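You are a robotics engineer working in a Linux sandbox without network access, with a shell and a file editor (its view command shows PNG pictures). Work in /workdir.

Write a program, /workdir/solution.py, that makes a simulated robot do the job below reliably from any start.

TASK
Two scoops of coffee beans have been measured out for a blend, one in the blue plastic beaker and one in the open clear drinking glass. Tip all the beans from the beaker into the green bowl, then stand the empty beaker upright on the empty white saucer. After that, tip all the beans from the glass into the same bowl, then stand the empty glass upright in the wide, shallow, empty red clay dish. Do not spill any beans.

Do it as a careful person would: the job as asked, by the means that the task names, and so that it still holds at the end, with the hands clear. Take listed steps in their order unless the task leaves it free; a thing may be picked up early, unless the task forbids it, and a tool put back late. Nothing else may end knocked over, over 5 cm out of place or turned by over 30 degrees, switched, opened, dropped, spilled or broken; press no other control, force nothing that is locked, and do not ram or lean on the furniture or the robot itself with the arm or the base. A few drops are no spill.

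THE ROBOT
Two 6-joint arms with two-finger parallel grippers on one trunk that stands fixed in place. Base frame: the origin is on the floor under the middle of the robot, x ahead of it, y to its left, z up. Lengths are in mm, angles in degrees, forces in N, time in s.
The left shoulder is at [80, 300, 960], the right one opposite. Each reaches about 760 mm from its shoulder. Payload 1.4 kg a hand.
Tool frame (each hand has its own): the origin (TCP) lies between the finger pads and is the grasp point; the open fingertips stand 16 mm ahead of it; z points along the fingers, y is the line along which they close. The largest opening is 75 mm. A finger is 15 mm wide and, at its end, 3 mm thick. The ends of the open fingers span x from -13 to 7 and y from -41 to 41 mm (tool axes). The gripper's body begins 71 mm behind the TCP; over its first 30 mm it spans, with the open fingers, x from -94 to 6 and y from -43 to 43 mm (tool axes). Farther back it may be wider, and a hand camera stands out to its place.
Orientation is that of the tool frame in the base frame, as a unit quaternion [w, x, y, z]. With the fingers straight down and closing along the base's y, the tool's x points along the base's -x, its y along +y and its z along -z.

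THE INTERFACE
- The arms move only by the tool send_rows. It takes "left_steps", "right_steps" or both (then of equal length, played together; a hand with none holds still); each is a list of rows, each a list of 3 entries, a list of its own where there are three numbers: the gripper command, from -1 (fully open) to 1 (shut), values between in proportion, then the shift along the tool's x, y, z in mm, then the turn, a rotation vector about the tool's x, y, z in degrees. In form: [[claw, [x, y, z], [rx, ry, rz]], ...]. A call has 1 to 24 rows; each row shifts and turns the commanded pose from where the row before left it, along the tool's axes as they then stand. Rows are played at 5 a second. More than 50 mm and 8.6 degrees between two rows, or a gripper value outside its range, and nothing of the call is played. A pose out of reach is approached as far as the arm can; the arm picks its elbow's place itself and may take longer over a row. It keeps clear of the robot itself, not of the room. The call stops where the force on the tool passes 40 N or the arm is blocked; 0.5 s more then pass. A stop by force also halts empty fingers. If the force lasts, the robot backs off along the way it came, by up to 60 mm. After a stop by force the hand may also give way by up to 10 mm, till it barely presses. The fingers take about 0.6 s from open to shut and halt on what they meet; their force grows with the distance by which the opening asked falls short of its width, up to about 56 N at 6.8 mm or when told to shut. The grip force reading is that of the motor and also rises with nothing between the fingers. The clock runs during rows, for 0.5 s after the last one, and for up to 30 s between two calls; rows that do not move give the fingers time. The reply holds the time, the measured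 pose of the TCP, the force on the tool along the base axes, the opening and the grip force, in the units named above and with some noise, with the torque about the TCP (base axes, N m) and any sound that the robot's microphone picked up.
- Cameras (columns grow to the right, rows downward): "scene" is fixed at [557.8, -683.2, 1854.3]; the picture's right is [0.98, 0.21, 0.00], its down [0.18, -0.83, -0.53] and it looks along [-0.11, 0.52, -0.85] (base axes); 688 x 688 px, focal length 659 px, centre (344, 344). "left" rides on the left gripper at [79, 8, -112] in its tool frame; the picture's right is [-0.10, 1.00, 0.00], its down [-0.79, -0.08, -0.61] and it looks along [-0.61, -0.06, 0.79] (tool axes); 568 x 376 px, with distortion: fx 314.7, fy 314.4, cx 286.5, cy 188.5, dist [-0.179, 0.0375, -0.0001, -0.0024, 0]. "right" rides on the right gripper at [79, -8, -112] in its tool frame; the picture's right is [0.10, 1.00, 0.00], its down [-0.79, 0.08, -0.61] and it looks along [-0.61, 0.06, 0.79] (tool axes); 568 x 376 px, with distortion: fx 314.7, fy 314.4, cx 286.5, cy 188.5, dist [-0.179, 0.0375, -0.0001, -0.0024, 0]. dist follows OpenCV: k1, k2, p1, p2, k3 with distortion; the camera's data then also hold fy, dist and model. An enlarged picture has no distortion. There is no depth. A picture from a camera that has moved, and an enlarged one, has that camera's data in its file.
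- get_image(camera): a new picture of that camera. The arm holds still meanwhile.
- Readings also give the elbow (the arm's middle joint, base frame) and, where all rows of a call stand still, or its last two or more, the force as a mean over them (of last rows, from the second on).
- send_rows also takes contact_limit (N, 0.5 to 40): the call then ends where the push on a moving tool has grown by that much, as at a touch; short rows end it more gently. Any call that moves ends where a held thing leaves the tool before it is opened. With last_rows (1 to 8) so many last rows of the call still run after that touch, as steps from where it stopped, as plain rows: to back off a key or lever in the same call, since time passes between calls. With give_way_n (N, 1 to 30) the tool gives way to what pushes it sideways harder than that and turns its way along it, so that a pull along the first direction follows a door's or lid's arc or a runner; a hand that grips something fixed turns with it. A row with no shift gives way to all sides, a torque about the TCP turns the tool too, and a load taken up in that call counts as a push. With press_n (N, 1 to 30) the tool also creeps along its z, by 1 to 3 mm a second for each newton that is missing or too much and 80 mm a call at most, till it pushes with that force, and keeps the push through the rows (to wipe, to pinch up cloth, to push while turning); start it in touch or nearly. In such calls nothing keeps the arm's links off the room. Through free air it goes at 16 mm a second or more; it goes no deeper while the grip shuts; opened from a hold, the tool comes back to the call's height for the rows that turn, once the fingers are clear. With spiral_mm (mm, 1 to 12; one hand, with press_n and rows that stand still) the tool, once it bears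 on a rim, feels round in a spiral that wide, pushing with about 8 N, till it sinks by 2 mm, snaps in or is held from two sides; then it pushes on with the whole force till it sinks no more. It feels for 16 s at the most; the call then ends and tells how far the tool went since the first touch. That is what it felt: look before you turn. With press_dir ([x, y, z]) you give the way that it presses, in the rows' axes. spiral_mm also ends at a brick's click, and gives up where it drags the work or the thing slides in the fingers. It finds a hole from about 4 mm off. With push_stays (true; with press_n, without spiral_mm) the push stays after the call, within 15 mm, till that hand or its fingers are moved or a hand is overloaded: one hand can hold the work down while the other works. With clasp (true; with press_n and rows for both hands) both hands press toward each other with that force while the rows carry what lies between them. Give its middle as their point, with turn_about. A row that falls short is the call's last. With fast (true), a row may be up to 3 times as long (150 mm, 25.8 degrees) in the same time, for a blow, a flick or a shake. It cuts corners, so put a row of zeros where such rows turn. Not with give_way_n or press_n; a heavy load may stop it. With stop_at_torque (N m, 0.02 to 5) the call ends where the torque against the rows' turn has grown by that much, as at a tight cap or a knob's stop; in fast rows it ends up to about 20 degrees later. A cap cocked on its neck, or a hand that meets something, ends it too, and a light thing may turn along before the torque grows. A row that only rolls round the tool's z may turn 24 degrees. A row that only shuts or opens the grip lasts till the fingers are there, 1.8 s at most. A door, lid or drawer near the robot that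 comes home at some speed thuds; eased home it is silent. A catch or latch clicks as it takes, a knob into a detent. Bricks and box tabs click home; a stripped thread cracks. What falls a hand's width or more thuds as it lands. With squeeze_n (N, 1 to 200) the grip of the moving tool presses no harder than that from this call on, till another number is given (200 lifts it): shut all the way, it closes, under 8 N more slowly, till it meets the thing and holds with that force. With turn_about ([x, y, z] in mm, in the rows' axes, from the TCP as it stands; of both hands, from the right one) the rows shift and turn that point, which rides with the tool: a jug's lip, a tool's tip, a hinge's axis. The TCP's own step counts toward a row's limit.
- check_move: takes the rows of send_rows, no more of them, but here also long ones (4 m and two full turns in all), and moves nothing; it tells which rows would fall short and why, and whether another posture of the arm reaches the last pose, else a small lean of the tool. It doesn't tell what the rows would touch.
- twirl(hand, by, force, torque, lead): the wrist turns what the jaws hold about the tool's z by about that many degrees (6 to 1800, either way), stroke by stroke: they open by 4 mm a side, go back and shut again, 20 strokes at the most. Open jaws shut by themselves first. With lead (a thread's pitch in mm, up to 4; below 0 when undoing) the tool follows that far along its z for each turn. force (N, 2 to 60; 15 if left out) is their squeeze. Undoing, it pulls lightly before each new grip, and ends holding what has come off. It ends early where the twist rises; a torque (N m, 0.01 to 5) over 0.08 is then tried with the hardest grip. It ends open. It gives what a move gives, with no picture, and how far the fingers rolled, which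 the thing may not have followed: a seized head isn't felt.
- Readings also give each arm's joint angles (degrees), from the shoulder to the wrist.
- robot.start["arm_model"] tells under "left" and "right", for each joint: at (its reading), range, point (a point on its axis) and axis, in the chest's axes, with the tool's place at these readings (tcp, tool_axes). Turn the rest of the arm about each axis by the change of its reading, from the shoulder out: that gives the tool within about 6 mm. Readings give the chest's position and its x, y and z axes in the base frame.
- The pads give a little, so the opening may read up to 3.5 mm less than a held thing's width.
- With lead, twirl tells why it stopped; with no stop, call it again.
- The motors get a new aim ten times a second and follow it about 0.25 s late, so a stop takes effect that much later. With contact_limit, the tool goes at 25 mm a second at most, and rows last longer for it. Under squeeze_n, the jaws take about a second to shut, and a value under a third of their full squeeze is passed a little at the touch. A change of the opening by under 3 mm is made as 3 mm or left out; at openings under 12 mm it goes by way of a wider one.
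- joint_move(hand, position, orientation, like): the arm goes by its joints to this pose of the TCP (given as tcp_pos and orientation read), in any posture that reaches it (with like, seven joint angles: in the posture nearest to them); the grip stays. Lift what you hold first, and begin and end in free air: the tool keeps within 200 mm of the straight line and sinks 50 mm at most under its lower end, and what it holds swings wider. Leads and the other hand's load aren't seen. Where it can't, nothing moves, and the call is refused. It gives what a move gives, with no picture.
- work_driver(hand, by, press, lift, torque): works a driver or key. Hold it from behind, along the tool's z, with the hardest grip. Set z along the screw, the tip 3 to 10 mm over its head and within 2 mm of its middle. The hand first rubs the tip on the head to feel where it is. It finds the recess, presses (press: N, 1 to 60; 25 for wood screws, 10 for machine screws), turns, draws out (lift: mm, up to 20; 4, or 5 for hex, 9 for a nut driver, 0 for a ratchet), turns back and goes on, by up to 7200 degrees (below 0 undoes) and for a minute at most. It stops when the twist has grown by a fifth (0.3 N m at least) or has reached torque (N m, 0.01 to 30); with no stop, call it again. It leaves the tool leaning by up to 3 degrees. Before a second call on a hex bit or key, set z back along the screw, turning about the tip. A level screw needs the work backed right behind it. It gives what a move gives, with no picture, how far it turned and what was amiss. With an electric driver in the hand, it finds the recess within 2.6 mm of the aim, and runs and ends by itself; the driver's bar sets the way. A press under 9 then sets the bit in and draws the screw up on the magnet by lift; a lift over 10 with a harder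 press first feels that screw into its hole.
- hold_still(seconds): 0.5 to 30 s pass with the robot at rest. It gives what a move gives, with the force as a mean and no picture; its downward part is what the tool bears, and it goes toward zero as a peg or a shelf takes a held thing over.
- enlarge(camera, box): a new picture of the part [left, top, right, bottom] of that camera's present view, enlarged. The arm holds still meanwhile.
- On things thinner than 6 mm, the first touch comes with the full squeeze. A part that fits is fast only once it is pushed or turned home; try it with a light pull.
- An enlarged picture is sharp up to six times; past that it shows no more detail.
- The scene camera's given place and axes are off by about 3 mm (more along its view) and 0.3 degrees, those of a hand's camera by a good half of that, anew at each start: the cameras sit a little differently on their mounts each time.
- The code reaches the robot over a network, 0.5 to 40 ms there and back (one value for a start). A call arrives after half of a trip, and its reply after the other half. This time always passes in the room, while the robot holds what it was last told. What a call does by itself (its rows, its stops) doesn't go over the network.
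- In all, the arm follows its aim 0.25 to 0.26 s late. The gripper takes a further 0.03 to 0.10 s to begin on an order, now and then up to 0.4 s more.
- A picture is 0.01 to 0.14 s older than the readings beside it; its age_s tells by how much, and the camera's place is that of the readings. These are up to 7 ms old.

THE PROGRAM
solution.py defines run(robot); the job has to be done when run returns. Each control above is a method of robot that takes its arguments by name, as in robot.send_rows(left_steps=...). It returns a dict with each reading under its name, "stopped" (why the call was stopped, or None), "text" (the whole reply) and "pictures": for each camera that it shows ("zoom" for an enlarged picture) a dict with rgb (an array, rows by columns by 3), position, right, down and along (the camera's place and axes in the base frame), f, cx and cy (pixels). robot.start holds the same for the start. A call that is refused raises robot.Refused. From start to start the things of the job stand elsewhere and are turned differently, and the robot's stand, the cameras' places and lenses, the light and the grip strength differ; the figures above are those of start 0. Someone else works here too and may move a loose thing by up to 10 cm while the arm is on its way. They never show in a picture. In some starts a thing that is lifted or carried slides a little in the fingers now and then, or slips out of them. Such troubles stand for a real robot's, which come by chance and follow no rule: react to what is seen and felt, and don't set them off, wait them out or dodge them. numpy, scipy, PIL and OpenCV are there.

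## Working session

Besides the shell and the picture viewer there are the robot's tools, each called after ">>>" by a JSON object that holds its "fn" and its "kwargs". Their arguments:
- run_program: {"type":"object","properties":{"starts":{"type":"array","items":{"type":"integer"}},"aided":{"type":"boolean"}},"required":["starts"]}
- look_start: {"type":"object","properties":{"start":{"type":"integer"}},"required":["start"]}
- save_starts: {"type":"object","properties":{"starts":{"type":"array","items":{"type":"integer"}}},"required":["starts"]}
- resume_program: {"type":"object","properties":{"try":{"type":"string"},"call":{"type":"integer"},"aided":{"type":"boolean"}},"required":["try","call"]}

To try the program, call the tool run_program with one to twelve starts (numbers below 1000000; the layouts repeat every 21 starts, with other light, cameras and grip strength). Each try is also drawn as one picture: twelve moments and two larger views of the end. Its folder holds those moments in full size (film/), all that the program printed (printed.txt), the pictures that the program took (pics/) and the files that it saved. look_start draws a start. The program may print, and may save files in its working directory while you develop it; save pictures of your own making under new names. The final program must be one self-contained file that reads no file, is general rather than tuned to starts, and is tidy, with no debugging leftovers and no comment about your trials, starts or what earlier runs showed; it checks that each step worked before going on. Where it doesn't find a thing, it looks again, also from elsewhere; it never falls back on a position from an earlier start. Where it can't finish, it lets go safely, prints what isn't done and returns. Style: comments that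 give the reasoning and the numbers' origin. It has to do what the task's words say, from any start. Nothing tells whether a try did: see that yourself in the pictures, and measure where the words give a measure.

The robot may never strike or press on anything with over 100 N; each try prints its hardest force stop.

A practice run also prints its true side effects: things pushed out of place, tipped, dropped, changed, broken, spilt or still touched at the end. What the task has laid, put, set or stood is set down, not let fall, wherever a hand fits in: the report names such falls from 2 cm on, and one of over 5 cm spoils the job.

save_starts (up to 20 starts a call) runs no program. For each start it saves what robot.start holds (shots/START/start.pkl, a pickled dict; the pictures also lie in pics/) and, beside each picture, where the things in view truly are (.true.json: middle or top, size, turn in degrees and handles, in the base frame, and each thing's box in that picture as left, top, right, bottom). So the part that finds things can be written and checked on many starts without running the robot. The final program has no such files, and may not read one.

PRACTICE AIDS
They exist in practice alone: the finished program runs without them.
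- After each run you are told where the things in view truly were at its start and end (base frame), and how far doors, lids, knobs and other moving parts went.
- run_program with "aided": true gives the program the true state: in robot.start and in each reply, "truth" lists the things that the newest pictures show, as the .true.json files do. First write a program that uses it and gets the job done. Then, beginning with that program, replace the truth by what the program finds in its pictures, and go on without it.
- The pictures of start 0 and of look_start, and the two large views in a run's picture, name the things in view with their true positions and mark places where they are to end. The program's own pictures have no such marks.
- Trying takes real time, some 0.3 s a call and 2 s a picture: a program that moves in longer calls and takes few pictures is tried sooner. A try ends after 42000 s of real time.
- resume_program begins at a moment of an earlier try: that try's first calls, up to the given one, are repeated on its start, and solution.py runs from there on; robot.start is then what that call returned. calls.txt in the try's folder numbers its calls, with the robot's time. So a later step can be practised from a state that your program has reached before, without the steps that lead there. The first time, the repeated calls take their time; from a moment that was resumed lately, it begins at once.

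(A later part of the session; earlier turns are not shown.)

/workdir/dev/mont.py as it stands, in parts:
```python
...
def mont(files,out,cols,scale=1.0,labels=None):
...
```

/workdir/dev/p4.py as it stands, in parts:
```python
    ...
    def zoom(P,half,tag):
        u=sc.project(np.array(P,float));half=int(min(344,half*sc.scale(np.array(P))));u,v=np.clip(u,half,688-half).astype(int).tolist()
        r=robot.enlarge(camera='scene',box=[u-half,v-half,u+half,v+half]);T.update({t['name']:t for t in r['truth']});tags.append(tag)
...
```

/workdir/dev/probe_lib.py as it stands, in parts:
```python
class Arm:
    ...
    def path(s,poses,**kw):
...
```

>>> {"fn": "run_program", "kwargs": {"starts": [1,2,3,4,5,6,8,11,13,14,19,22], "aided": true}}

```text
start 1: the program ran to its end; ended at 15 s after 18 calls; force stops 0; side effects: none; picture: runs/006_start1/film.png
truly, at the start (base frame, mm): tooth mug middle [517.0, 65.0, 945.0], turned 94.0 degrees; green bowl middle [555.0, -59.0, 938.0], turned 180.0 degrees; saucer middle [621.0, 259.0, 908.0], turned -144.0 degrees; juice glass middle [605.0, -191.0, 945.0], turned -162.0 degrees; clay dish middle [524.0, -355.0, 918.0], turned 101.0 degrees; cutlery top drawer middle [602.0, 250.0, 760.0], slid to 0.0 (shut 0.0, open 270.0); linen top drawer middle [601.0, -360.0, 738.0], slid to 0.0 (shut 0.0, open 270.0); cutlery second drawer middle [602.0, 250.0, 597.0], slid to 0.0 (shut 0.0, open 270.0); small clay dish middle [760.0, 370.0, 920.0], turned 90.0 degrees; oven temperature dial middle [203.0, 607.0, 795.0], turned to 0.0 degrees (shut 0.0, open 260.0); sauce bowl middle [770.0, 210.0, 930.0], turned 90.0 degrees; spray bottle middle [300.0, 670.0, 1035.0], turned 90.0 degrees; spray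 bottle trigger middle [300.0, 633.0, 1125.0], turned to -0.0 degrees (shut 0.0, open 20.0); piece of cured cheese middle [836.0, 346.0, 919.0], turned -150.0 degrees
truly, at the end (base frame, mm): tooth mug middle [517.0, 65.0, 945.0], turned 94.0 degrees; green bowl middle [555.0, -59.0, 938.0], turned 180.0 degrees; saucer middle [621.0, 259.0, 908.0], turned -144.0 degrees; juice glass middle [605.0, -191.0, 945.0], turned -162.0 degrees; clay dish middle [524.0, -355.0, 918.0], turned 101.0 degrees; spray bottle trigger middle [300.0, 633.0, 1125.0], turned to -0.0 degrees (shut 0.0, open 20.0); spray bottle middle [300.0, 670.0, 1035.0], turned 90.0 degrees; oven temperature dial middle [203.0, 607.0, 795.0], turned to 0.0 degrees (shut 0.0, open 260.0); plate of croquettes middle [30.0, 690.0, 908.0], turned 90.0 degrees; deep fryer heat dial middle [185.0, 833.0, 990.0], turned to 270.0 degrees (shut 270.0, open 0.0); oven mode dial middle [-137.0, 607.0, 795.0], turned to 0.0 degrees (shut 0.0, open 270.0); measuring jug middle [-149.0, 750.0, 965.0], turned 0.0 degrees
truly, parts that move: cutlery top drawer slides from 0 (shut) to 270 (open) mm: 0 at the start, 0 to 0 on the way, 0 at the end; linen top drawer slides from 0 (shut) to 270 (open) mm: 0 at the start, 0 to 0 on the way, 0 at the end; cutlery second drawer slides from 0 (shut) to 270 (open) mm: 0 at the start, 0 to 0 on the way, 0 at the end; oven temperature dial turns from 0 (shut) to 260 (open) degrees: 0 at the start, 0 to 0 on the way, 0 at the end; spray bottle trigger turns from 0 (shut) to 20 (open) degrees: -0 at the start, -0 to -0 on the way, -0 at the end; deep fryer heat dial turns from 270 (shut) to 0 (open) degrees: 270 at the start, 270 to 270 on the way, 270 at the end; oven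 mode dial turns from 0 (shut) to 270 (open) degrees: 0 at the start, 0 to 0 on the way, 0 at the end

start 2: the program ran to its end; ended at 15 s after 18 calls; force stops 0; side effects: none; picture: runs/006_start2/film.png
truly, at the start (base frame, mm): tooth mug middle [623.0, 114.0, 945.0], turned -89.0 degrees; green bowl middle [560.0, -12.0, 938.0], turned -176.0 degrees; saucer middle [566.0, 339.0, 908.0], turned -173.0 degrees; juice glass middle [493.0, -197.0, 945.0], turned -66.0 degrees; clay dish middle [581.0, -356.0, 918.0], turned -129.0 degrees; cutlery top drawer middle [602.0, 350.0, 760.0], slid to 0.0 (shut 0.0, open 270.0); linen top drawer middle [601.0, -260.0, 738.0], slid to 0.0 (shut 0.0, open 270.0); cutlery second drawer middle [602.0, 350.0, 597.0], slid to 0.0 (shut 0.0, open 270.0); sauce bowl middle [770.0, 310.0, 930.0], turned 90.0 degrees; orange half middle [790.0, -440.0, 930.0], turned 90.0 degrees; tomato middle [800.0, 180.0, 928.0], turned 88.0 degrees; linen middle drawer middle [597.0, -260.0, 512.0], slid to -0.0 (shut 0.0, open 270.0); tomato middle [802.0, 121.0, 926.0], turned 93.0 degrees
truly, at the end (base frame, mm): tooth mug middle [623.0, 114.0, 945.0], turned -89.0 degrees; green bowl middle [560.0, -12.0, 938.0], turned -176.0 degrees; saucer middle [566.0, 339.0, 908.0], turned -173.0 degrees; juice glass middle [493.0, -197.0, 945.0], turned -66.0 degrees; clay dish middle [581.0, -356.0, 918.0], turned -129.0 degrees; spray bottle trigger middle [300.0, 733.0, 1125.0], turned to -0.0 degrees (shut 0.0, open 20.0); spray bottle middle [300.0, 770.0, 1035.0], turned 90.0 degrees; oven temperature dial middle [203.0, 707.0, 795.0], turned to 0.0 degrees (shut 0.0, open 260.0); oven mode dial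 middle [-137.0, 707.0, 795.0], turned to 0.0 degrees (shut 0.0, open 270.0)
truly, parts that move: cutlery top drawer slides from 0 (shut) to 270 (open) mm: 0 at the start, 0 to 0 on the way, 0 at the end; linen top drawer slides from 0 (shut) to 270 (open) mm: 0 at the start, 0 to 0 on the way, 0 at the end; cutlery second drawer slides from 0 (shut) to 270 (open) mm: 0 at the start, 0 to 0 on the way, 0 at the end; linen middle drawer slides from 0 (shut) to 270 (open) mm: -0 at the start, -0 to -0 on the way, -0 at the end; spray bottle trigger turns from 0 (shut) to 20 (open) degrees: -0 at the start, -0 to -0 on the way, -0 at the end; oven temperature dial turns from 0 (shut) to 260 (open) degrees: 0 at the start, 0 to 0 on the way, 0 at the end; oven mode dial turns from 0 (shut) to 270 (open) degrees: 0 at the start, 0 to 0 on the way, 0 at the end

start 3: the program ran to its end; ended at 15 s after 18 calls; force stops 0; side effects: none; picture: runs/006_start3/film.png
truly, at the start (base frame, mm): tooth mug middle [519.0, 137.0, 945.0], turned -107.0 degrees; green bowl middle [596.0, -81.0, 938.0], turned 172.0 degrees; saucer middle [640.0, 150.0, 908.0], turned 90.0 degrees; juice glass middle [512.0, -249.0, 945.0], turned -176.0 degrees; clay dish middle [554.0, -447.0, 918.0], turned 154.0 degrees; cutlery top drawer middle [602.0, 250.0, 760.0], slid to 0.0 (shut 0.0, open 270.0); linen top drawer middle [601.0, -360.0, 738.0], slid to 0.0 (shut 0.0, open 270.0); cutlery second drawer middle [602.0, 250.0, 597.0], slid to 0.0 (shut 0.0, open 270.0); sauce bowl middle [770.0, 210.0, 930.0], turned 90.0 degrees
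truly, at the end (base frame, mm): tooth mug middle [519.0, 137.0, 945.0], turned -107.0 degrees; green bowl middle [596.0, -81.0, 938.0], turned 172.0 degrees; saucer middle [640.0, 150.0, 908.0], turned 90.0 degrees; juice glass middle [512.0, -249.0, 945.0], turned -176.0 degrees; clay dish middle [554.0, -447.0, 918.0], turned 154.0 degrees; spray bottle middle [300.0, 670.0, 1035.0], turned 90.0 degrees; spray bottle trigger middle [300.0, 633.0, 1125.0], turned to -0.0 degrees (shut 0.0, open 20.0); oven temperature dial middle [203.0, 607.0, 795.0], turned to 0.0 degrees (shut 0.0, open 260.0); oven mode dial middle [-137.0, 607.0, 795.0], turned to 0.0 degrees (shut 0.0, open 270.0); measuring jug middle [-149.0, 750.0, 965.0], turned 0.0 degrees
truly, parts that move: cutlery top drawer slides from 0 (shut) to 270 (open) mm: 0 at the start, 0 to 0 on the way, 0 at the end; linen top drawer slides from 0 (shut) to 270 (open) mm: 0 at the start, 0 to 0 on the way, 0 at the end; cutlery second drawer slides from 0 (shut) to 270 (open) mm: 0 at the start, 0 to 0 on the way, 0 at the end; spray bottle trigger turns from 0 (shut) to 20 (open) degrees: -0 at the start, -0 to -0 on the way, -0 at the end; oven temperature dial turns from 0 (shut) to 260 (open) degrees: 0 at the start, 0 to 0 on the way, 0 at the end; oven mode dial turns from 0 (shut) to 270 (open) degrees: 0 at the start, 0 to 0 on the way, 0 at the end

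start 4: the program ran to its end; ended at 14 s after 18 calls; force stops 0; side effects: none; picture: runs/006_start4/film.png
truly, at the start (base frame, mm): tooth mug middle [502.0, 78.0, 945.0], turned -12.0 degrees; green bowl middle [634.0, 25.0, 938.0], turned 94.0 degrees; saucer middle [591.0, 349.0, 908.0], turned -144.0 degrees; juice glass middle [545.0, -120.0, 945.0], turned -20.0 degrees; clay dish middle [622.0, -271.0, 918.0], turned -30.0 degrees; cutlery top drawer middle [602.0, 350.0, 760.0], slid to 0.0 (shut 0.0, open 270.0); linen top drawer middle [601.0, -260.0, 738.0], slid to 0.0 (shut 0.0, open 270.0); cutlery second drawer middle [602.0, 350.0, 597.0], slid to 0.0 (shut 0.0, open 270.0); sauce bowl middle [770.0, 310.0, 930.0], turned 90.0 degrees; small clay dish middle [760.0, 470.0, 920.0], turned 90.0 degrees; orange half middle [790.0, -440.0, 930.0], turned 90.0 degrees; tomato middle [800.0, 180.0, 928.0], turned 88.0 degrees; linen middle drawer middle [597.0, -260.0, 512.0], slid to -0.0 (shut 0.0, open 270.0); tomato middle [802.0, 121.0, 926.0], turned 93.0 degrees
truly, at the end (base frame, mm): tooth mug middle [502.0, 78.0, 945.0], turned -12.0 degrees; green bowl middle [634.0, 25.0, 938.0], turned 94.0 degrees; saucer middle [591.0, 349.0, 908.0], turned -144.0 degrees; juice glass middle [545.0, -120.0, 945.0], turned -20.0 degrees; clay dish middle [622.0, -271.0, 918.0], turned -30.0 degrees; oven temperature dial middle [203.0, 707.0, 795.0], turned to 0.0 degrees (shut 0.0, open 260.0); oven mode dial middle [-137.0, 707.0, 795.0], turned to 0.0 degrees (shut 0.0, open 270.0)
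truly, parts that move: cutlery top drawer slides from 0 (shut) to 270 (open) mm: 0 at the start, 0 to 0 on the way, 0 at the end; linen top drawer slides from 0 (shut) to 270 (open) mm: 0 at the start, 0 to 0 on the way, 0 at the end; cutlery second drawer slides from 0 (shut) to 270 (open) mm: 0 at the start, 0 to 0 on the way, 0 at the end; linen middle drawer slides from 0 (shut) to 270 (open) mm: -0 at the start, -0 to -0 on the way, -0 at the end; oven mode dial turns from 0 (shut) to 270 (open) degrees: 0 at the start, 0 to 0 on the way, 0 at the end; oven temperature dial turns from 0 (shut) to 260 (open) degrees: 0 at the start, 0 to 0 on the way, 0 at the end

start 5: the program ran to its end; ended at 15 s after 18 calls; force stops 0; side effects: none; picture: runs/006_start5/film.png
truly, at the start (base frame, mm): tooth mug middle [671.0, 74.0, 945.0], turned 157.0 degrees; green bowl middle [604.0, -85.0, 938.0], turned -53.0 degrees; saucer middle [550.0, 226.0, 908.0], turned -30.0 degrees; juice glass middle [514.0, -252.0, 945.0], turned 117.0 degrees; clay dish middle [659.0, -369.0, 918.0], turned 102.0 degrees; cutlery top drawer middle [602.0, 250.0, 760.0], slid to 0.0 (shut 0.0, open 270.0); linen top drawer middle [601.0, -360.0, 738.0], slid to 0.0 (shut 0.0, open 270.0); cutlery second drawer middle [602.0, 250.0, 597.0], slid to 0.0 (shut 0.0, open 270.0); small clay dish middle [760.0, 370.0, 920.0], turned 90.0 degrees; sauce bowl middle [770.0, 210.0, 930.0], turned 90.0 degrees; spray bottle middle [300.0, 670.0, 1035.0], turned 90.0 degrees; spray bottle trigger middle [300.0, 633.0, 1125.0], turned to -0.0 degrees (shut 0.0, open 20.0)
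truly, at the end (base frame, mm): tooth mug middle [671.0, 74.0, 945.0], turned 157.0 degrees; green bowl middle [604.0, -85.0, 938.0], turned -53.0 degrees; saucer middle [550.0, 226.0, 908.0], turned -30.0 degrees; juice glass middle [514.0, -252.0, 945.0], turned 117.0 degrees; clay dish middle [659.0, -369.0, 918.0], turned 102.0 degrees; spray bottle trigger middle [300.0, 633.0, 1125.0], turned to -0.0 degrees (shut 0.0, open 20.0); spray bottle middle [300.0, 670.0, 1035.0], turned 90.0 degrees; croquette middle [63.0, 690.0, 915.0], turned 91.0 degrees; oven temperature dial middle [203.0, 607.0, 795.0], turned to 0.0 degrees (shut 0.0, open 260.0); plate of croquettes middle [30.0, 690.0, 908.0], turned 90.0 degrees; oven mode dial middle [-137.0, 607.0, 795.0], turned to 0.0 degrees (shut 0.0, open 270.0); measuring jug middle [-149.0, 750.0, 965.0], turned 0.0 degrees
truly, parts that move: cutlery top drawer slides from 0 (shut) to 270 (open) mm: 0 at the start, 0 to 0 on the way, 0 at the end; linen top drawer slides from 0 (shut) to 270 (open) mm: 0 at the start, 0 to 0 on the way, 0 at the end; cutlery second drawer slides from 0 (shut) to 270 (open) mm: 0 at the start, 0 to 0 on the way, 0 at the end; spray bottle trigger turns from 0 (shut) to 20 (open) degrees: -0 at the start, -0 to -0 on the way, -0 at the end; oven mode dial turns from 0 (shut) to 270 (open) degrees: 0 at the start, 0 to 0 on the way, 0 at the end; oven temperature dial turns from 0 (shut) to 260 (open) degrees: 0 at the start, 0 to 0 on the way, 0 at the end

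start 6: the program ran to its end; ended at 14 s after 18 calls; force stops 0; side effects: none; picture: runs/006_start6/film.png
truly, at the start (base frame, mm): tooth mug middle [522.0, 165.0, 945.0], turned -62.0 degrees; green bowl middle [582.0, 12.0, 938.0], turned -74.0 degrees; saucer middle [571.0, 298.0, 908.0], turned -68.0 degrees; juice glass middle [500.0, -153.0, 945.0], turned 5.0 degrees; clay dish middle [582.0, -337.0, 918.0], turned -171.0 degrees; cutlery top drawer middle [602.0, 350.0, 760.0], slid to 0.0 (shut 0.0, open 270.0); linen top drawer middle [601.0, -260.0, 738.0], slid to 0.0 (shut 0.0, open 270.0); cutlery second drawer middle [602.0, 350.0, 597.0], slid to 0.0 (shut 0.0, open 270.0); sauce bowl middle [770.0, 310.0, 930.0], turned 90.0 degrees; orange half middle [790.0, -440.0, 930.0], turned 90.0 degrees; tomato middle [800.0, 180.0, 928.0], turned 88.0 degrees; linen middle drawer middle [597.0, -260.0, 512.0], slid to -0.0 (shut 0.0, open 270.0); tomato middle [802.0, 121.0, 926.0], turned 93.0 degrees
truly, at the end (base frame, mm): tooth mug middle [522.0, 165.0, 945.0], turned -62.0 degrees; green bowl middle [582.0, 12.0, 938.0], turned -74.0 degrees; saucer middle [571.0, 298.0, 908.0], turned -68.0 degrees; juice glass middle [500.0, -153.0, 945.0], turned 5.0 degrees; clay dish middle [582.0, -337.0, 918.0], turned -171.0 degrees; spray bottle middle [300.0, 770.0, 1035.0], turned 90.0 degrees; oven temperature dial middle [203.0, 707.0, 795.0], turned to 0.0 degrees (shut 0.0, open 260.0); oven mode dial middle [-137.0, 707.0, 795.0], turned to 0.0 degrees (shut 0.0, open 270.0)
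truly, parts that move: cutlery top drawer slides from 0 (shut) to 270 (open) mm: 0 at the start, 0 to 0 on the way, 0 at the end; linen top drawer slides from 0 (shut) to 270 (open) mm: 0 at the start, 0 to 0 on the way, 0 at the end; cutlery second drawer slides from 0 (shut) to 270 (open) mm: 0 at the start, 0 to 0 on the way, 0 at the end; linen middle drawer slides from 0 (shut) to 270 (open) mm: -0 at the start, -0 to -0 on the way, -0 at the end; oven temperature dial turns from 0 (shut) to 260 (open) degrees: 0 at the start, 0 to 0 on the way, 0 at the end; oven mode dial turns from 0 (shut) to 270 (open) degrees: 0 at the start, 0 to 0 on the way, 0 at the end

start 8: the program ran to its end; ended at 14 s after 18 calls; force stops 0; side effects: none; picture: runs/006_start8/film.png
truly, at the start (base frame, mm): tooth mug middle [580.0, 214.0, 945.0], turned -168.0 degrees; green bowl middle [605.0, -22.0, 938.0], turned -172.0 degrees; saucer middle [695.0, 134.0, 908.0], turned 1.0 degrees; juice glass middle [565.0, -166.0, 945.0], turned 9.0 degrees; clay dish middle [707.0, -213.0, 918.0], turned 15.0 degrees; cutlery top drawer middle [652.0, 300.0, 760.0], slid to 0.0 (shut 0.0, open 270.0); linen top drawer middle [651.0, -310.0, 738.0], slid to 0.0 (shut 0.0, open 270.0); cutlery second drawer middle [652.0, 300.0, 597.0], slid to 0.0 (shut 0.0, open 270.0); sauce bowl middle [820.0, 260.0, 930.0], turned 90.0 degrees; linen middle drawer middle [647.0, -310.0, 512.0], slid to -0.0 (shut 0.0, open 270.0)
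truly, at the end (base frame, mm): tooth mug middle [580.0, 214.0, 945.0], turned -168.0 degrees; green bowl middle [605.0, -22.0, 938.0], turned -172.0 degrees; saucer middle [695.0, 134.0, 908.0], turned 1.0 degrees; juice glass middle [565.0, -166.0, 945.0], turned 9.0 degrees; clay dish middle [707.0, -213.0, 918.0], turned 15.0 degrees; spray bottle trigger middle [350.0, 683.0, 1125.0], turned to -0.0 degrees (shut 0.0, open 20.0); plate of croquettes middle [80.0, 740.0, 908.0], turned 90.0 degrees; spray bottle middle [350.0, 720.0, 1035.0], turned 90.0 degrees; oven mode dial middle [-87.0, 657.0, 795.0], turned to 0.0 degrees (shut 0.0, open 270.0); measuring jug middle [-99.0, 800.0, 965.0], turned 0.0 degrees
truly, parts that move: cutlery top drawer slides from 0 (shut) to 270 (open) mm: 0 at the start, 0 to 0 on the way, 0 at the end; linen top drawer slides from 0 (shut) to 270 (open) mm: 0 at the start, 0 to 0 on the way, 0 at the end; cutlery second drawer slides from 0 (shut) to 270 (open) mm: 0 at the start, 0 to 0 on the way, 0 at the end; linen middle drawer slides from 0 (shut) to 270 (open) mm: -0 at the start, -0 to -0 on the way, -0 at the end; spray bottle trigger turns from 0 (shut) to 20 (open) degrees: -0 at the start, -0 to -0 on the way, -0 at the end; oven mode dial turns from 0 (shut) to 270 (open) degrees: 0 at the start, 0 to 0 on the way, 0 at the end

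start 11: the program ran to its end; ended at 15 s after 18 calls; force stops 0; side effects: none; picture: runs/006_start11/film.png
truly, at the start (base frame, mm): tooth mug middle [540.0, 165.0, 945.0], turned -15.0 degrees; green bowl middle [576.0, 27.0, 938.0], turned 100.0 degrees; saucer middle [629.0, 312.0, 908.0], turned 157.0 degrees; juice glass middle [629.0, -126.0, 945.0], turned -66.0 degrees; clay dish middle [641.0, -260.0, 918.0], turned -97.0 degrees; cutlery top drawer middle [652.0, 350.0, 760.0], slid to 0.0 (shut 0.0, open 270.0); linen top drawer middle [651.0, -260.0, 738.0], slid to 0.0 (shut 0.0, open 270.0); cutlery second drawer middle [652.0, 350.0, 597.0], slid to 0.0 (shut 0.0, open 270.0); sauce bowl middle [820.0, 310.0, 930.0], turned 90.0 degrees; linen middle drawer middle [647.0, -260.0, 512.0], slid to -0.0 (shut 0.0, open 270.0)
truly, at the end (base frame, mm): tooth mug middle [540.0, 165.0, 945.0], turned -15.0 degrees; green bowl middle [576.0, 27.0, 938.0], turned 100.0 degrees; saucer middle [629.0, 312.0, 908.0], turned 157.0 degrees; juice glass middle [629.0, -126.0, 945.0], turned -66.0 degrees; clay dish middle [641.0, -260.0, 918.0], turned -97.0 degrees; oven temperature dial middle [253.0, 707.0, 795.0], turned to 0.0 degrees (shut 0.0, open 260.0); croquette middle [113.0, 790.0, 915.0], turned 91.0 degrees; spray bottle middle [350.0, 770.0, 1035.0], turned 90.0 degrees; plate of croquettes middle [80.0, 790.0, 908.0], turned 90.0 degrees; oven mode dial middle [-87.0, 707.0, 795.0], turned to 0.0 degrees (shut 0.0, open 270.0)
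truly, parts that move: cutlery top drawer slides from 0 (shut) to 270 (open) mm: 0 at the start, 0 to 0 on the way, 0 at the end; linen top drawer slides from 0 (shut) to 270 (open) mm: 0 at the start, 0 to 0 on the way, 0 at the end; cutlery second drawer slides from 0 (shut) to 270 (open) mm: 0 at the start, 0 to 0 on the way, 0 at the end; linen middle drawer slides from 0 (shut) to 270 (open) mm: -0 at the start, -0 to -0 on the way, -0 at the end; oven temperature dial turns from 0 (shut) to 260 (open) degrees: 0 at the start, 0 to 0 on the way, 0 at the end; oven mode dial turns from 0 (shut) to 270 (open) degrees: 0 at the start, 0 to 0 on the way, 0 at the end

start 13: the program ran to its end; ended at 14 s after 18 calls; force stops 0; side effects: none; picture: runs/006_start13/film.png
truly, at the start (base frame, mm): tooth mug middle [486.0, 152.0, 945.0], turned -173.0 degrees; green bowl middle [580.0, -5.0, 938.0], turned 176.0 degrees; saucer middle [618.0, 261.0, 908.0], turned -55.0 degrees; juice glass middle [531.0, -145.0, 945.0], turned -123.0 degrees; clay dish middle [630.0, -310.0, 918.0], turned -121.0 degrees; cutlery top drawer middle [602.0, 300.0, 760.0], slid to 0.0 (shut 0.0, open 270.0); linen top drawer middle [601.0, -310.0, 738.0], slid to 0.0 (shut 0.0, open 270.0); cutlery second drawer middle [602.0, 300.0, 597.0], slid to 0.0 (shut 0.0, open 270.0); sauce bowl middle [770.0, 260.0, 930.0], turned 90.0 degrees; small clay dish middle [760.0, 420.0, 920.0], turned 90.0 degrees; linen middle drawer middle [597.0, -310.0, 512.0], slid to -0.0 (shut 0.0, open 270.0); jar of coffee beans middle [800.0, -150.0, 954.0], turned -90.0 degrees; orange half middle [790.0, -490.0, 930.0], turned 90.0 degrees; tomato middle [800.0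, 130.0, 928.0], turned 88.0 degrees; lid of the coffee beans jar middle [800.0, -150.0, 1004.0], turned -90.0 degrees; walnut middle [846.0, -296.0, 916.0], turned -90.0 degrees
truly, at the end (base frame, mm): tooth mug middle [486.0, 152.0, 945.0], turned -173.0 degrees; green bowl middle [580.0, -5.0, 938.0], turned 176.0 degrees; saucer middle [618.0, 261.0, 908.0], turned -55.0 degrees; juice glass middle [531.0, -145.0, 945.0], turned -123.0 degrees; clay dish middle [630.0, -310.0, 918.0], turned -121.0 degrees; spray bottle trigger middle [300.0, 683.0, 1125.0], turned to -0.0 degrees (shut 0.0, open 20.0); spray bottle middle [300.0, 720.0, 1035.0], turned 90.0 degrees; oven temperature dial middle [203.0, 657.0, 795.0], turned to 0.0 degrees (shut 0.0, open 260.0); oven mode dial middle [-137.0, 657.0, 795.0], turned to 0.0 degrees (shut 0.0, open 270.0)
truly, parts that move: cutlery top drawer slides from 0 (shut) to 270 (open) mm: 0 at the start, 0 to 0 on the way, 0 at the end; linen top drawer slides from 0 (shut) to 270 (open) mm: 0 at the start, 0 to 0 on the way, 0 at the end; cutlery second drawer slides from 0 (shut) to 270 (open) mm: 0 at the start, 0 to 0 on the way, 0 at the end; linen middle drawer slides from 0 (shut) to 270 (open) mm: -0 at the start, -0 to -0 on the way, -0 at the end; spray bottle trigger turns from 0 (shut) to 20 (open) degrees: -0 at the start, -0 to -0 on the way, -0 at the end; oven temperature dial turns from 0 (shut) to 260 (open) degrees: 0 at the start, 0 to 0 on the way, 0 at the end; oven mode dial turns from 0 (shut) to 270 (open) degrees: 0 at the start, 0 to 0 on the way, 0 at the end

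start 14: the program ran to its end; ended at 14 s after 18 calls; force stops 0; side effects: none; picture: runs/006_start14/film.png
truly, at the start (base frame, mm): tooth mug middle [540.0, 70.0, 945.0], turned 90.0 degrees; green bowl middle [566.0, -69.0, 938.0], turned 105.0 degrees; saucer middle [591.0, 197.0, 908.0], turned -126.0 degrees; juice glass middle [562.0, -265.0, 945.0], turned 159.0 degrees; clay dish middle [542.0, -408.0, 918.0], turned 169.0 degrees; cutlery top drawer middle [602.0, 250.0, 760.0], slid to 0.0 (shut 0.0, open 270.0); linen top drawer middle [601.0, -360.0, 738.0], slid to 0.0 (shut 0.0, open 270.0); cutlery second drawer middle [602.0, 250.0, 597.0], slid to 0.0 (shut 0.0, open 270.0); small clay dish middle [760.0, 370.0, 920.0], turned 90.0 degrees; sauce bowl middle [770.0, 210.0, 930.0], turned 90.0 degrees; spray bottle middle [300.0, 670.0, 1035.0], turned 90.0 degrees; piece of cured cheese middle [836.0, 346.0, 919.0], turned -150.0 degrees
truly, at the end (base frame, mm): tooth mug middle [540.0, 70.0, 945.0], turned 90.0 degrees; green bowl middle [566.0, -69.0, 938.0], turned 105.0 degrees; saucer middle [591.0, 197.0, 908.0], turned -126.0 degrees; juice glass middle [562.0, -265.0, 945.0], turned 159.0 degrees; clay dish middle [542.0, -408.0, 918.0], turned 169.0 degrees; spray bottle middle [300.0, 670.0, 1035.0], turned 90.0 degrees; oven temperature dial middle [203.0, 607.0, 795.0], turned to 0.0 degrees (shut 0.0, open 260.0); oven mode dial middle [-137.0, 607.0, 795.0], turned to 0.0 degrees (shut 0.0, open 270.0); measuring jug middle [-149.0, 750.0, 965.0], turned 0.0 degrees
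truly, parts that move: cutlery top drawer slides from 0 (shut) to 270 (open) mm: 0 at the start, 0 to 0 on the way, 0 at the end; linen top drawer slides from 0 (shut) to 270 (open) mm: 0 at the start, 0 to 0 on the way, 0 at the end; cutlery second drawer slides from 0 (shut) to 270 (open) mm: 0 at the start, 0 to 0 on the way, 0 at the end; oven temperature dial turns from 0 (shut) to 260 (open) degrees: 0 at the start, 0 to 0 on the way, 0 at the end; oven mode dial turns from 0 (shut) to 270 (open) degrees: 0 at the start, 0 to 0 on the way, 0 at the end

start 19: the program ran to its end; ended at 14 s after 18 calls; force stops 0; side effects: none; picture: runs/006_start19/film.png
truly, at the start (base frame, mm): tooth mug middle [520.0, 75.0, 945.0], turned -12.0 degrees; green bowl middle [647.0, -65.0, 938.0], turned 83.0 degrees; saucer middle [596.0, 334.0, 908.0], turned -37.0 degrees; juice glass middle [511.0, -174.0, 945.0], turned -77.0 degrees; clay dish middle [639.0, -341.0, 918.0], turned -76.0 degrees; cutlery top drawer middle [602.0, 350.0, 760.0], slid to 0.0 (shut 0.0, open 270.0); linen top drawer middle [601.0, -260.0, 738.0], slid to 0.0 (shut 0.0, open 270.0); cutlery second drawer middle [602.0, 350.0, 597.0], slid to 0.0 (shut 0.0, open 270.0); sauce bowl middle [770.0, 310.0, 930.0], turned 90.0 degrees; small clay dish middle [760.0, 470.0, 920.0], turned 90.0 degrees; orange half middle [790.0, -440.0, 930.0], turned 90.0 degrees; tomato middle [800.0, 180.0, 928.0], turned 88.0 degrees; linen middle drawer middle [597.0, -260.0, 512.0], slid to -0.0 (shut 0.0, open 270.0); tomato middle [802.0, 121.0, 926.0], turned 93.0 degrees
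truly, at the end (base frame, mm): tooth mug middle [520.0, 75.0, 945.0], turned -12.0 degrees; green bowl middle [647.0, -65.0, 938.0], turned 83.0 degrees; saucer middle [596.0, 334.0, 908.0], turned -37.0 degrees; juice glass middle [511.0, -174.0, 945.0], turned -77.0 degrees; clay dish middle [639.0, -341.0, 918.0], turned -76.0 degrees; spray bottle trigger middle [300.0, 733.0, 1125.0], turned to -0.0 degrees (shut 0.0, open 20.0); spray bottle middle [300.0, 770.0, 1035.0], turned 90.0 degrees; oven temperature dial middle [203.0, 707.0, 795.0], turned to 0.0 degrees (shut 0.0, open 260.0); oven mode dial middle [-137.0, 707.0, 795.0], turned to 0.0 degrees (shut 0.0, open 270.0)
truly, parts that move: cutlery top drawer slides from 0 (shut) to 270 (open) mm: 0 at the start, 0 to 0 on the way, 0 at the end; linen top drawer slides from 0 (shut) to 270 (open) mm: 0 at the start, 0 to 0 on the way, 0 at the end; cutlery second drawer slides from 0 (shut) to 270 (open) mm: 0 at the start, 0 to 0 on the way, 0 at the end; linen middle drawer slides from 0 (shut) to 270 (open) mm: -0 at the start, -0 to -0 on the way, -0 at the end; spray bottle trigger turns from 0 (shut) to 20 (open) degrees: -0 at the start, -0 to -0 on the way, -0 at the end; oven temperature dial turns from 0 (shut) to 260 (open) degrees: 0 at the start, 0 to 0 on the way, 0 at the end; oven mode dial turns from 0 (shut) to 270 (open) degrees: 0 at the start, 0 to 0 on the way, 0 at the end

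start 22: the program ran to its end; ended at 15 s after 18 calls; force stops 0; side effects: none; picture: runs/006_start22/film.png
truly, at the start (base frame, mm): tooth mug middle [517.0, 65.0, 945.0], turned 94.0 degrees; green bowl middle [555.0, -59.0, 938.0], turned 180.0 degrees; saucer middle [621.0, 259.0, 908.0], turned -144.0 degrees; juice glass middle [605.0, -191.0, 945.0], turned -162.0 degrees; clay dish middle [524.0, -355.0, 918.0], turned 101.0 degrees; cutlery top drawer middle [602.0, 250.0, 760.0], slid to 0.0 (shut 0.0, open 270.0); linen top drawer middle [601.0, -360.0, 738.0], slid to 0.0 (shut 0.0, open 270.0); cutlery second drawer middle [602.0, 250.0, 597.0], slid to 0.0 (shut 0.0, open 270.0); small clay dish middle [760.0, 370.0, 920.0], turned 90.0 degrees; sauce bowl middle [770.0, 210.0, 930.0], turned 90.0 degrees; piece of cured cheese middle [836.0, 346.0, 919.0], turned -150.0 degrees
truly, at the end (base frame, mm): tooth mug middle [517.0, 65.0, 945.0], turned 94.0 degrees; green bowl middle [555.0, -59.0, 938.0], turned 180.0 degrees; saucer middle [621.0, 259.0, 908.0], turned -144.0 degrees; juice glass middle [605.0, -191.0, 945.0], turned -162.0 degrees; clay dish middle [524.0, -355.0, 918.0], turned 101.0 degrees; spray bottle trigger middle [300.0, 633.0, 1125.0], turned to -0.0 degrees (shut 0.0, open 20.0); spray bottle middle [300.0, 670.0, 1035.0], turned 90.0 degrees; oven temperature dial middle [203.0, 607.0, 795.0], turned to 0.0 degrees (shut 0.0, open 260.0); oven mode dial middle [-137.0, 607.0, 795.0], turned to 0.0 degrees (shut 0.0, open 270.0); measuring jug middle [-149.0, 750.0, 965.0], turned 0.0 degrees
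truly, parts that move: cutlery top drawer slides from 0 (shut) to 270 (open) mm: 0 at the start, 0 to 0 on the way, 0 at the end; linen top drawer slides from 0 (shut) to 270 (open) mm: 0 at the start, 0 to 0 on the way, 0 at the end; cutlery second drawer slides from 0 (shut) to 270 (open) mm: 0 at the start, 0 to 0 on the way, 0 at the end; spray bottle trigger turns from 0 (shut) to 20 (open) degrees: -0 at the start, -0 to -0 on the way, -0 at the end; oven temperature dial turns from 0 (shut) to 260 (open) degrees: 0 at the start, 0 to 0 on the way, 0 at the end; oven mode dial turns from 0 (shut) to 270 (open) degrees: 0 at the start, 0 to 0 on the way, 0 at the end
```

```bash
cd /workdir && ls runs/006_start1/pics && cat runs/006_start1/pics/009_zoom.json && python3 - <<'EOF'
import glob,sys,cv2
sys.path.insert(0,'dev');from mont import mont
S=[1,2,3,4,5,6,8,11,13,14,19,22]
Z={s:sorted(glob.glob(f'runs/006_start{s}/pics/*zoom.png')) for s in S}
mont([cv2.imread(Z[s][5])[130:-130,130:-130] for s in S],'dev/m1.png',4,0.8,[str(s) for s in S])
mont([cv2.imread(Z[s][7])[90:-90,90:-90] for s in S]+[cv2.imread(Z[s][9])[90:-90,90:-90] for s in S[:6]]+[cv2.resize(cv2.imread(Z[s][10]),(508,508)) for s in S[:6]],'dev/m2.png',6,0.48,[str(s) for s in S+S[:6]*2])
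EOF
```

```text
000_left.json
000_left.png
000_right.json
000_right.png
000_scene.json
000_scene.png
009_scene.json
009_scene.png
010_zoom.json
010_zoom.png
011_zoom.json
011_zoom.png
012_zoom.json
012_zoom.png
013_zoom.json
013_zoom.png
014_zoom.json
014_zoom.png
015_zoom.json
015_zoom.png
016_zoom.json
016_zoom.png
017_zoom.json
017_zoom.png
018_zoom.json
018_zoom.png
019_zoom.json
019_zoom.png
020_zoom.json
020_zoom.pngcat: runs/006_start1/pics/009_zoom.json: No such file or directory
```

View /workdir/dev/m1.png

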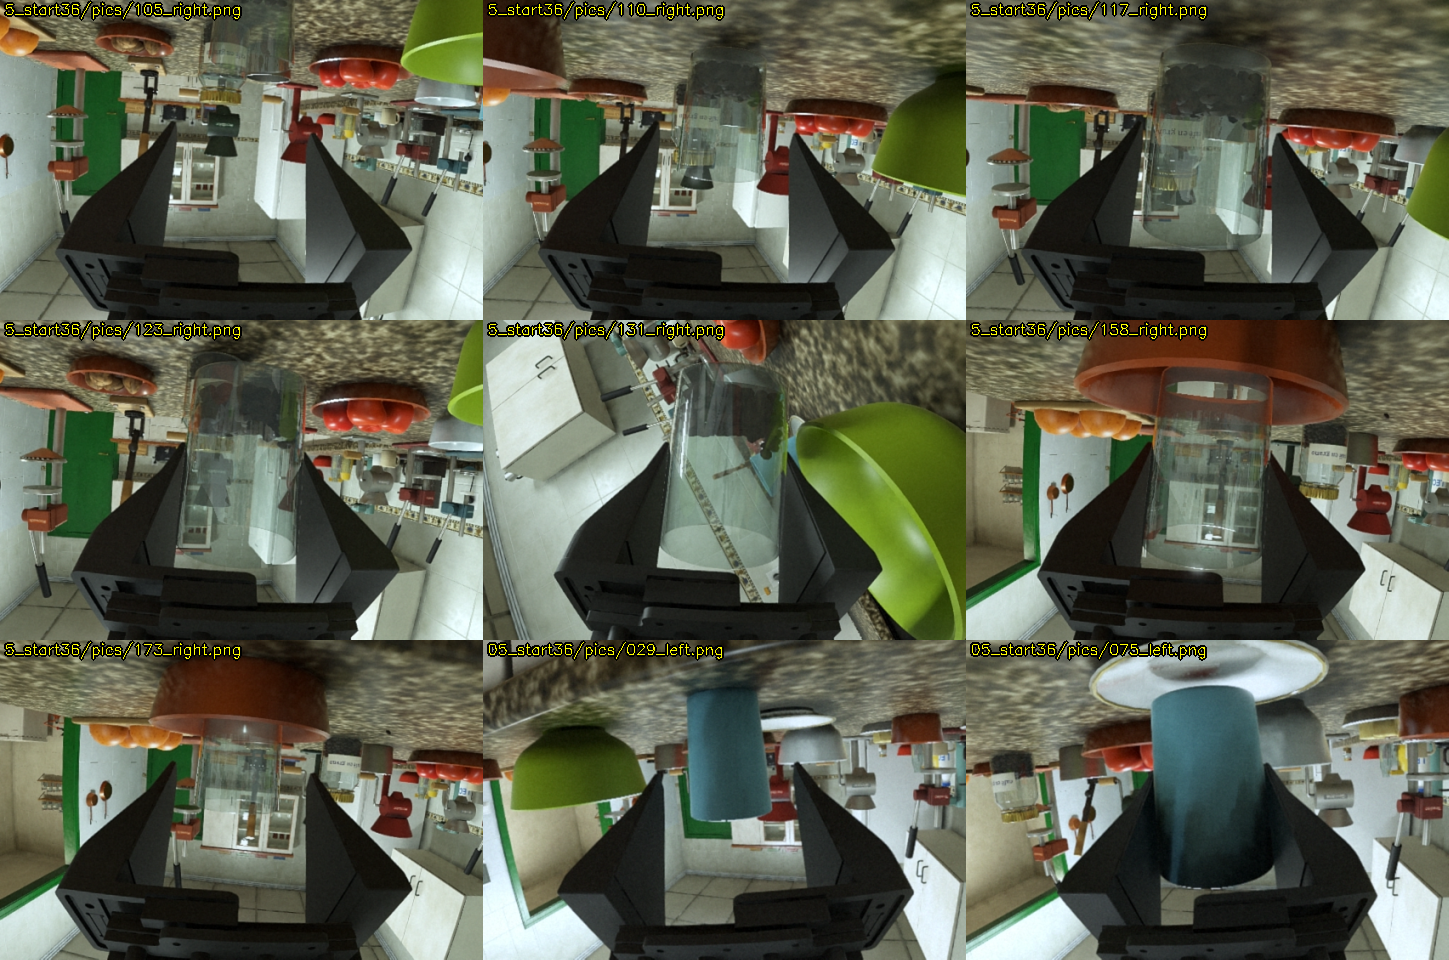

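View /workdir/dev/m2.png

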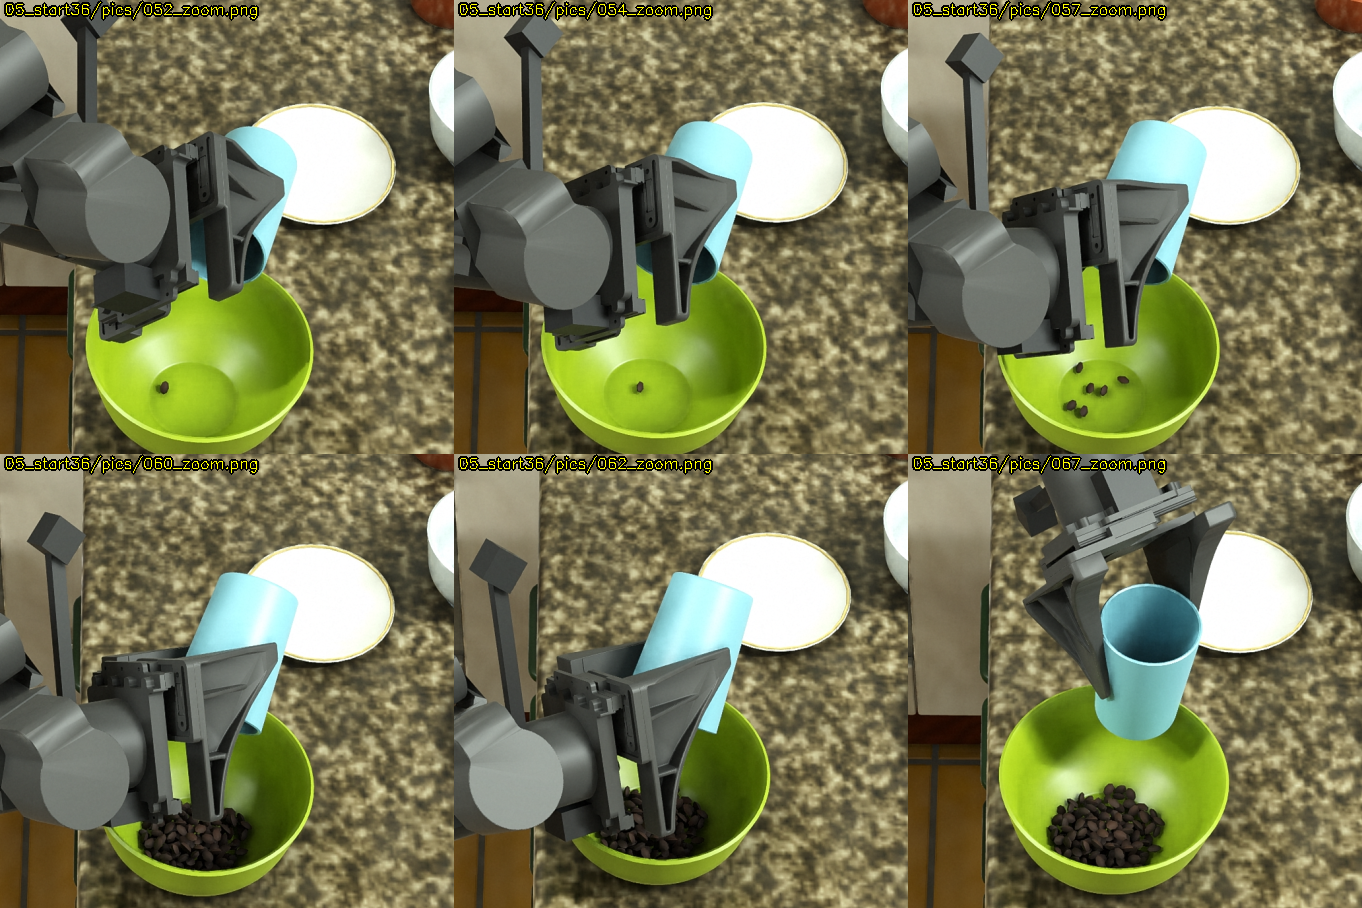

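```bash
cd /workdir && cat runs/006_start1/pics/010_zoom.json | tr -d ' \n'; python3 - <<'EOF'
import glob,sys,cv2,numpy as np
sys.path.insert(0,'dev');from mont import mont
S=[1,2,3,4,5,6,8,11,13,14,19,22]
Z={s:sorted(glob.glob(f'runs/006_start{s}/pics/*zoom.png')) for s in S}
c=lambda s,i,m:cv2.resize(cv2.imread(Z[s][i])[m:688-m,m:688-m],(250,250),interpolation=cv2.INTER_AREA)
mont([c(s,5,150) for s in S]+[c(s,7,100) for s in S]+[c(s,9,100) for s in S[:6]]+[c(s,10,30) for s in S[:6]],'dev/m1.png',6,1,[str(s) for s in S+S+S[:6]*2])
EOF
```

```text
{"position":[147.2,-947.5,1918.2],"right":[0.934,-0.3572,0.0],"down":[-0.2418,-0.6322,-0.7361],"along":[0.263,0.6876,-0.6768],"f":1658.8,"cx":84.2,"cy":84.2,"age_s":0.094}
```

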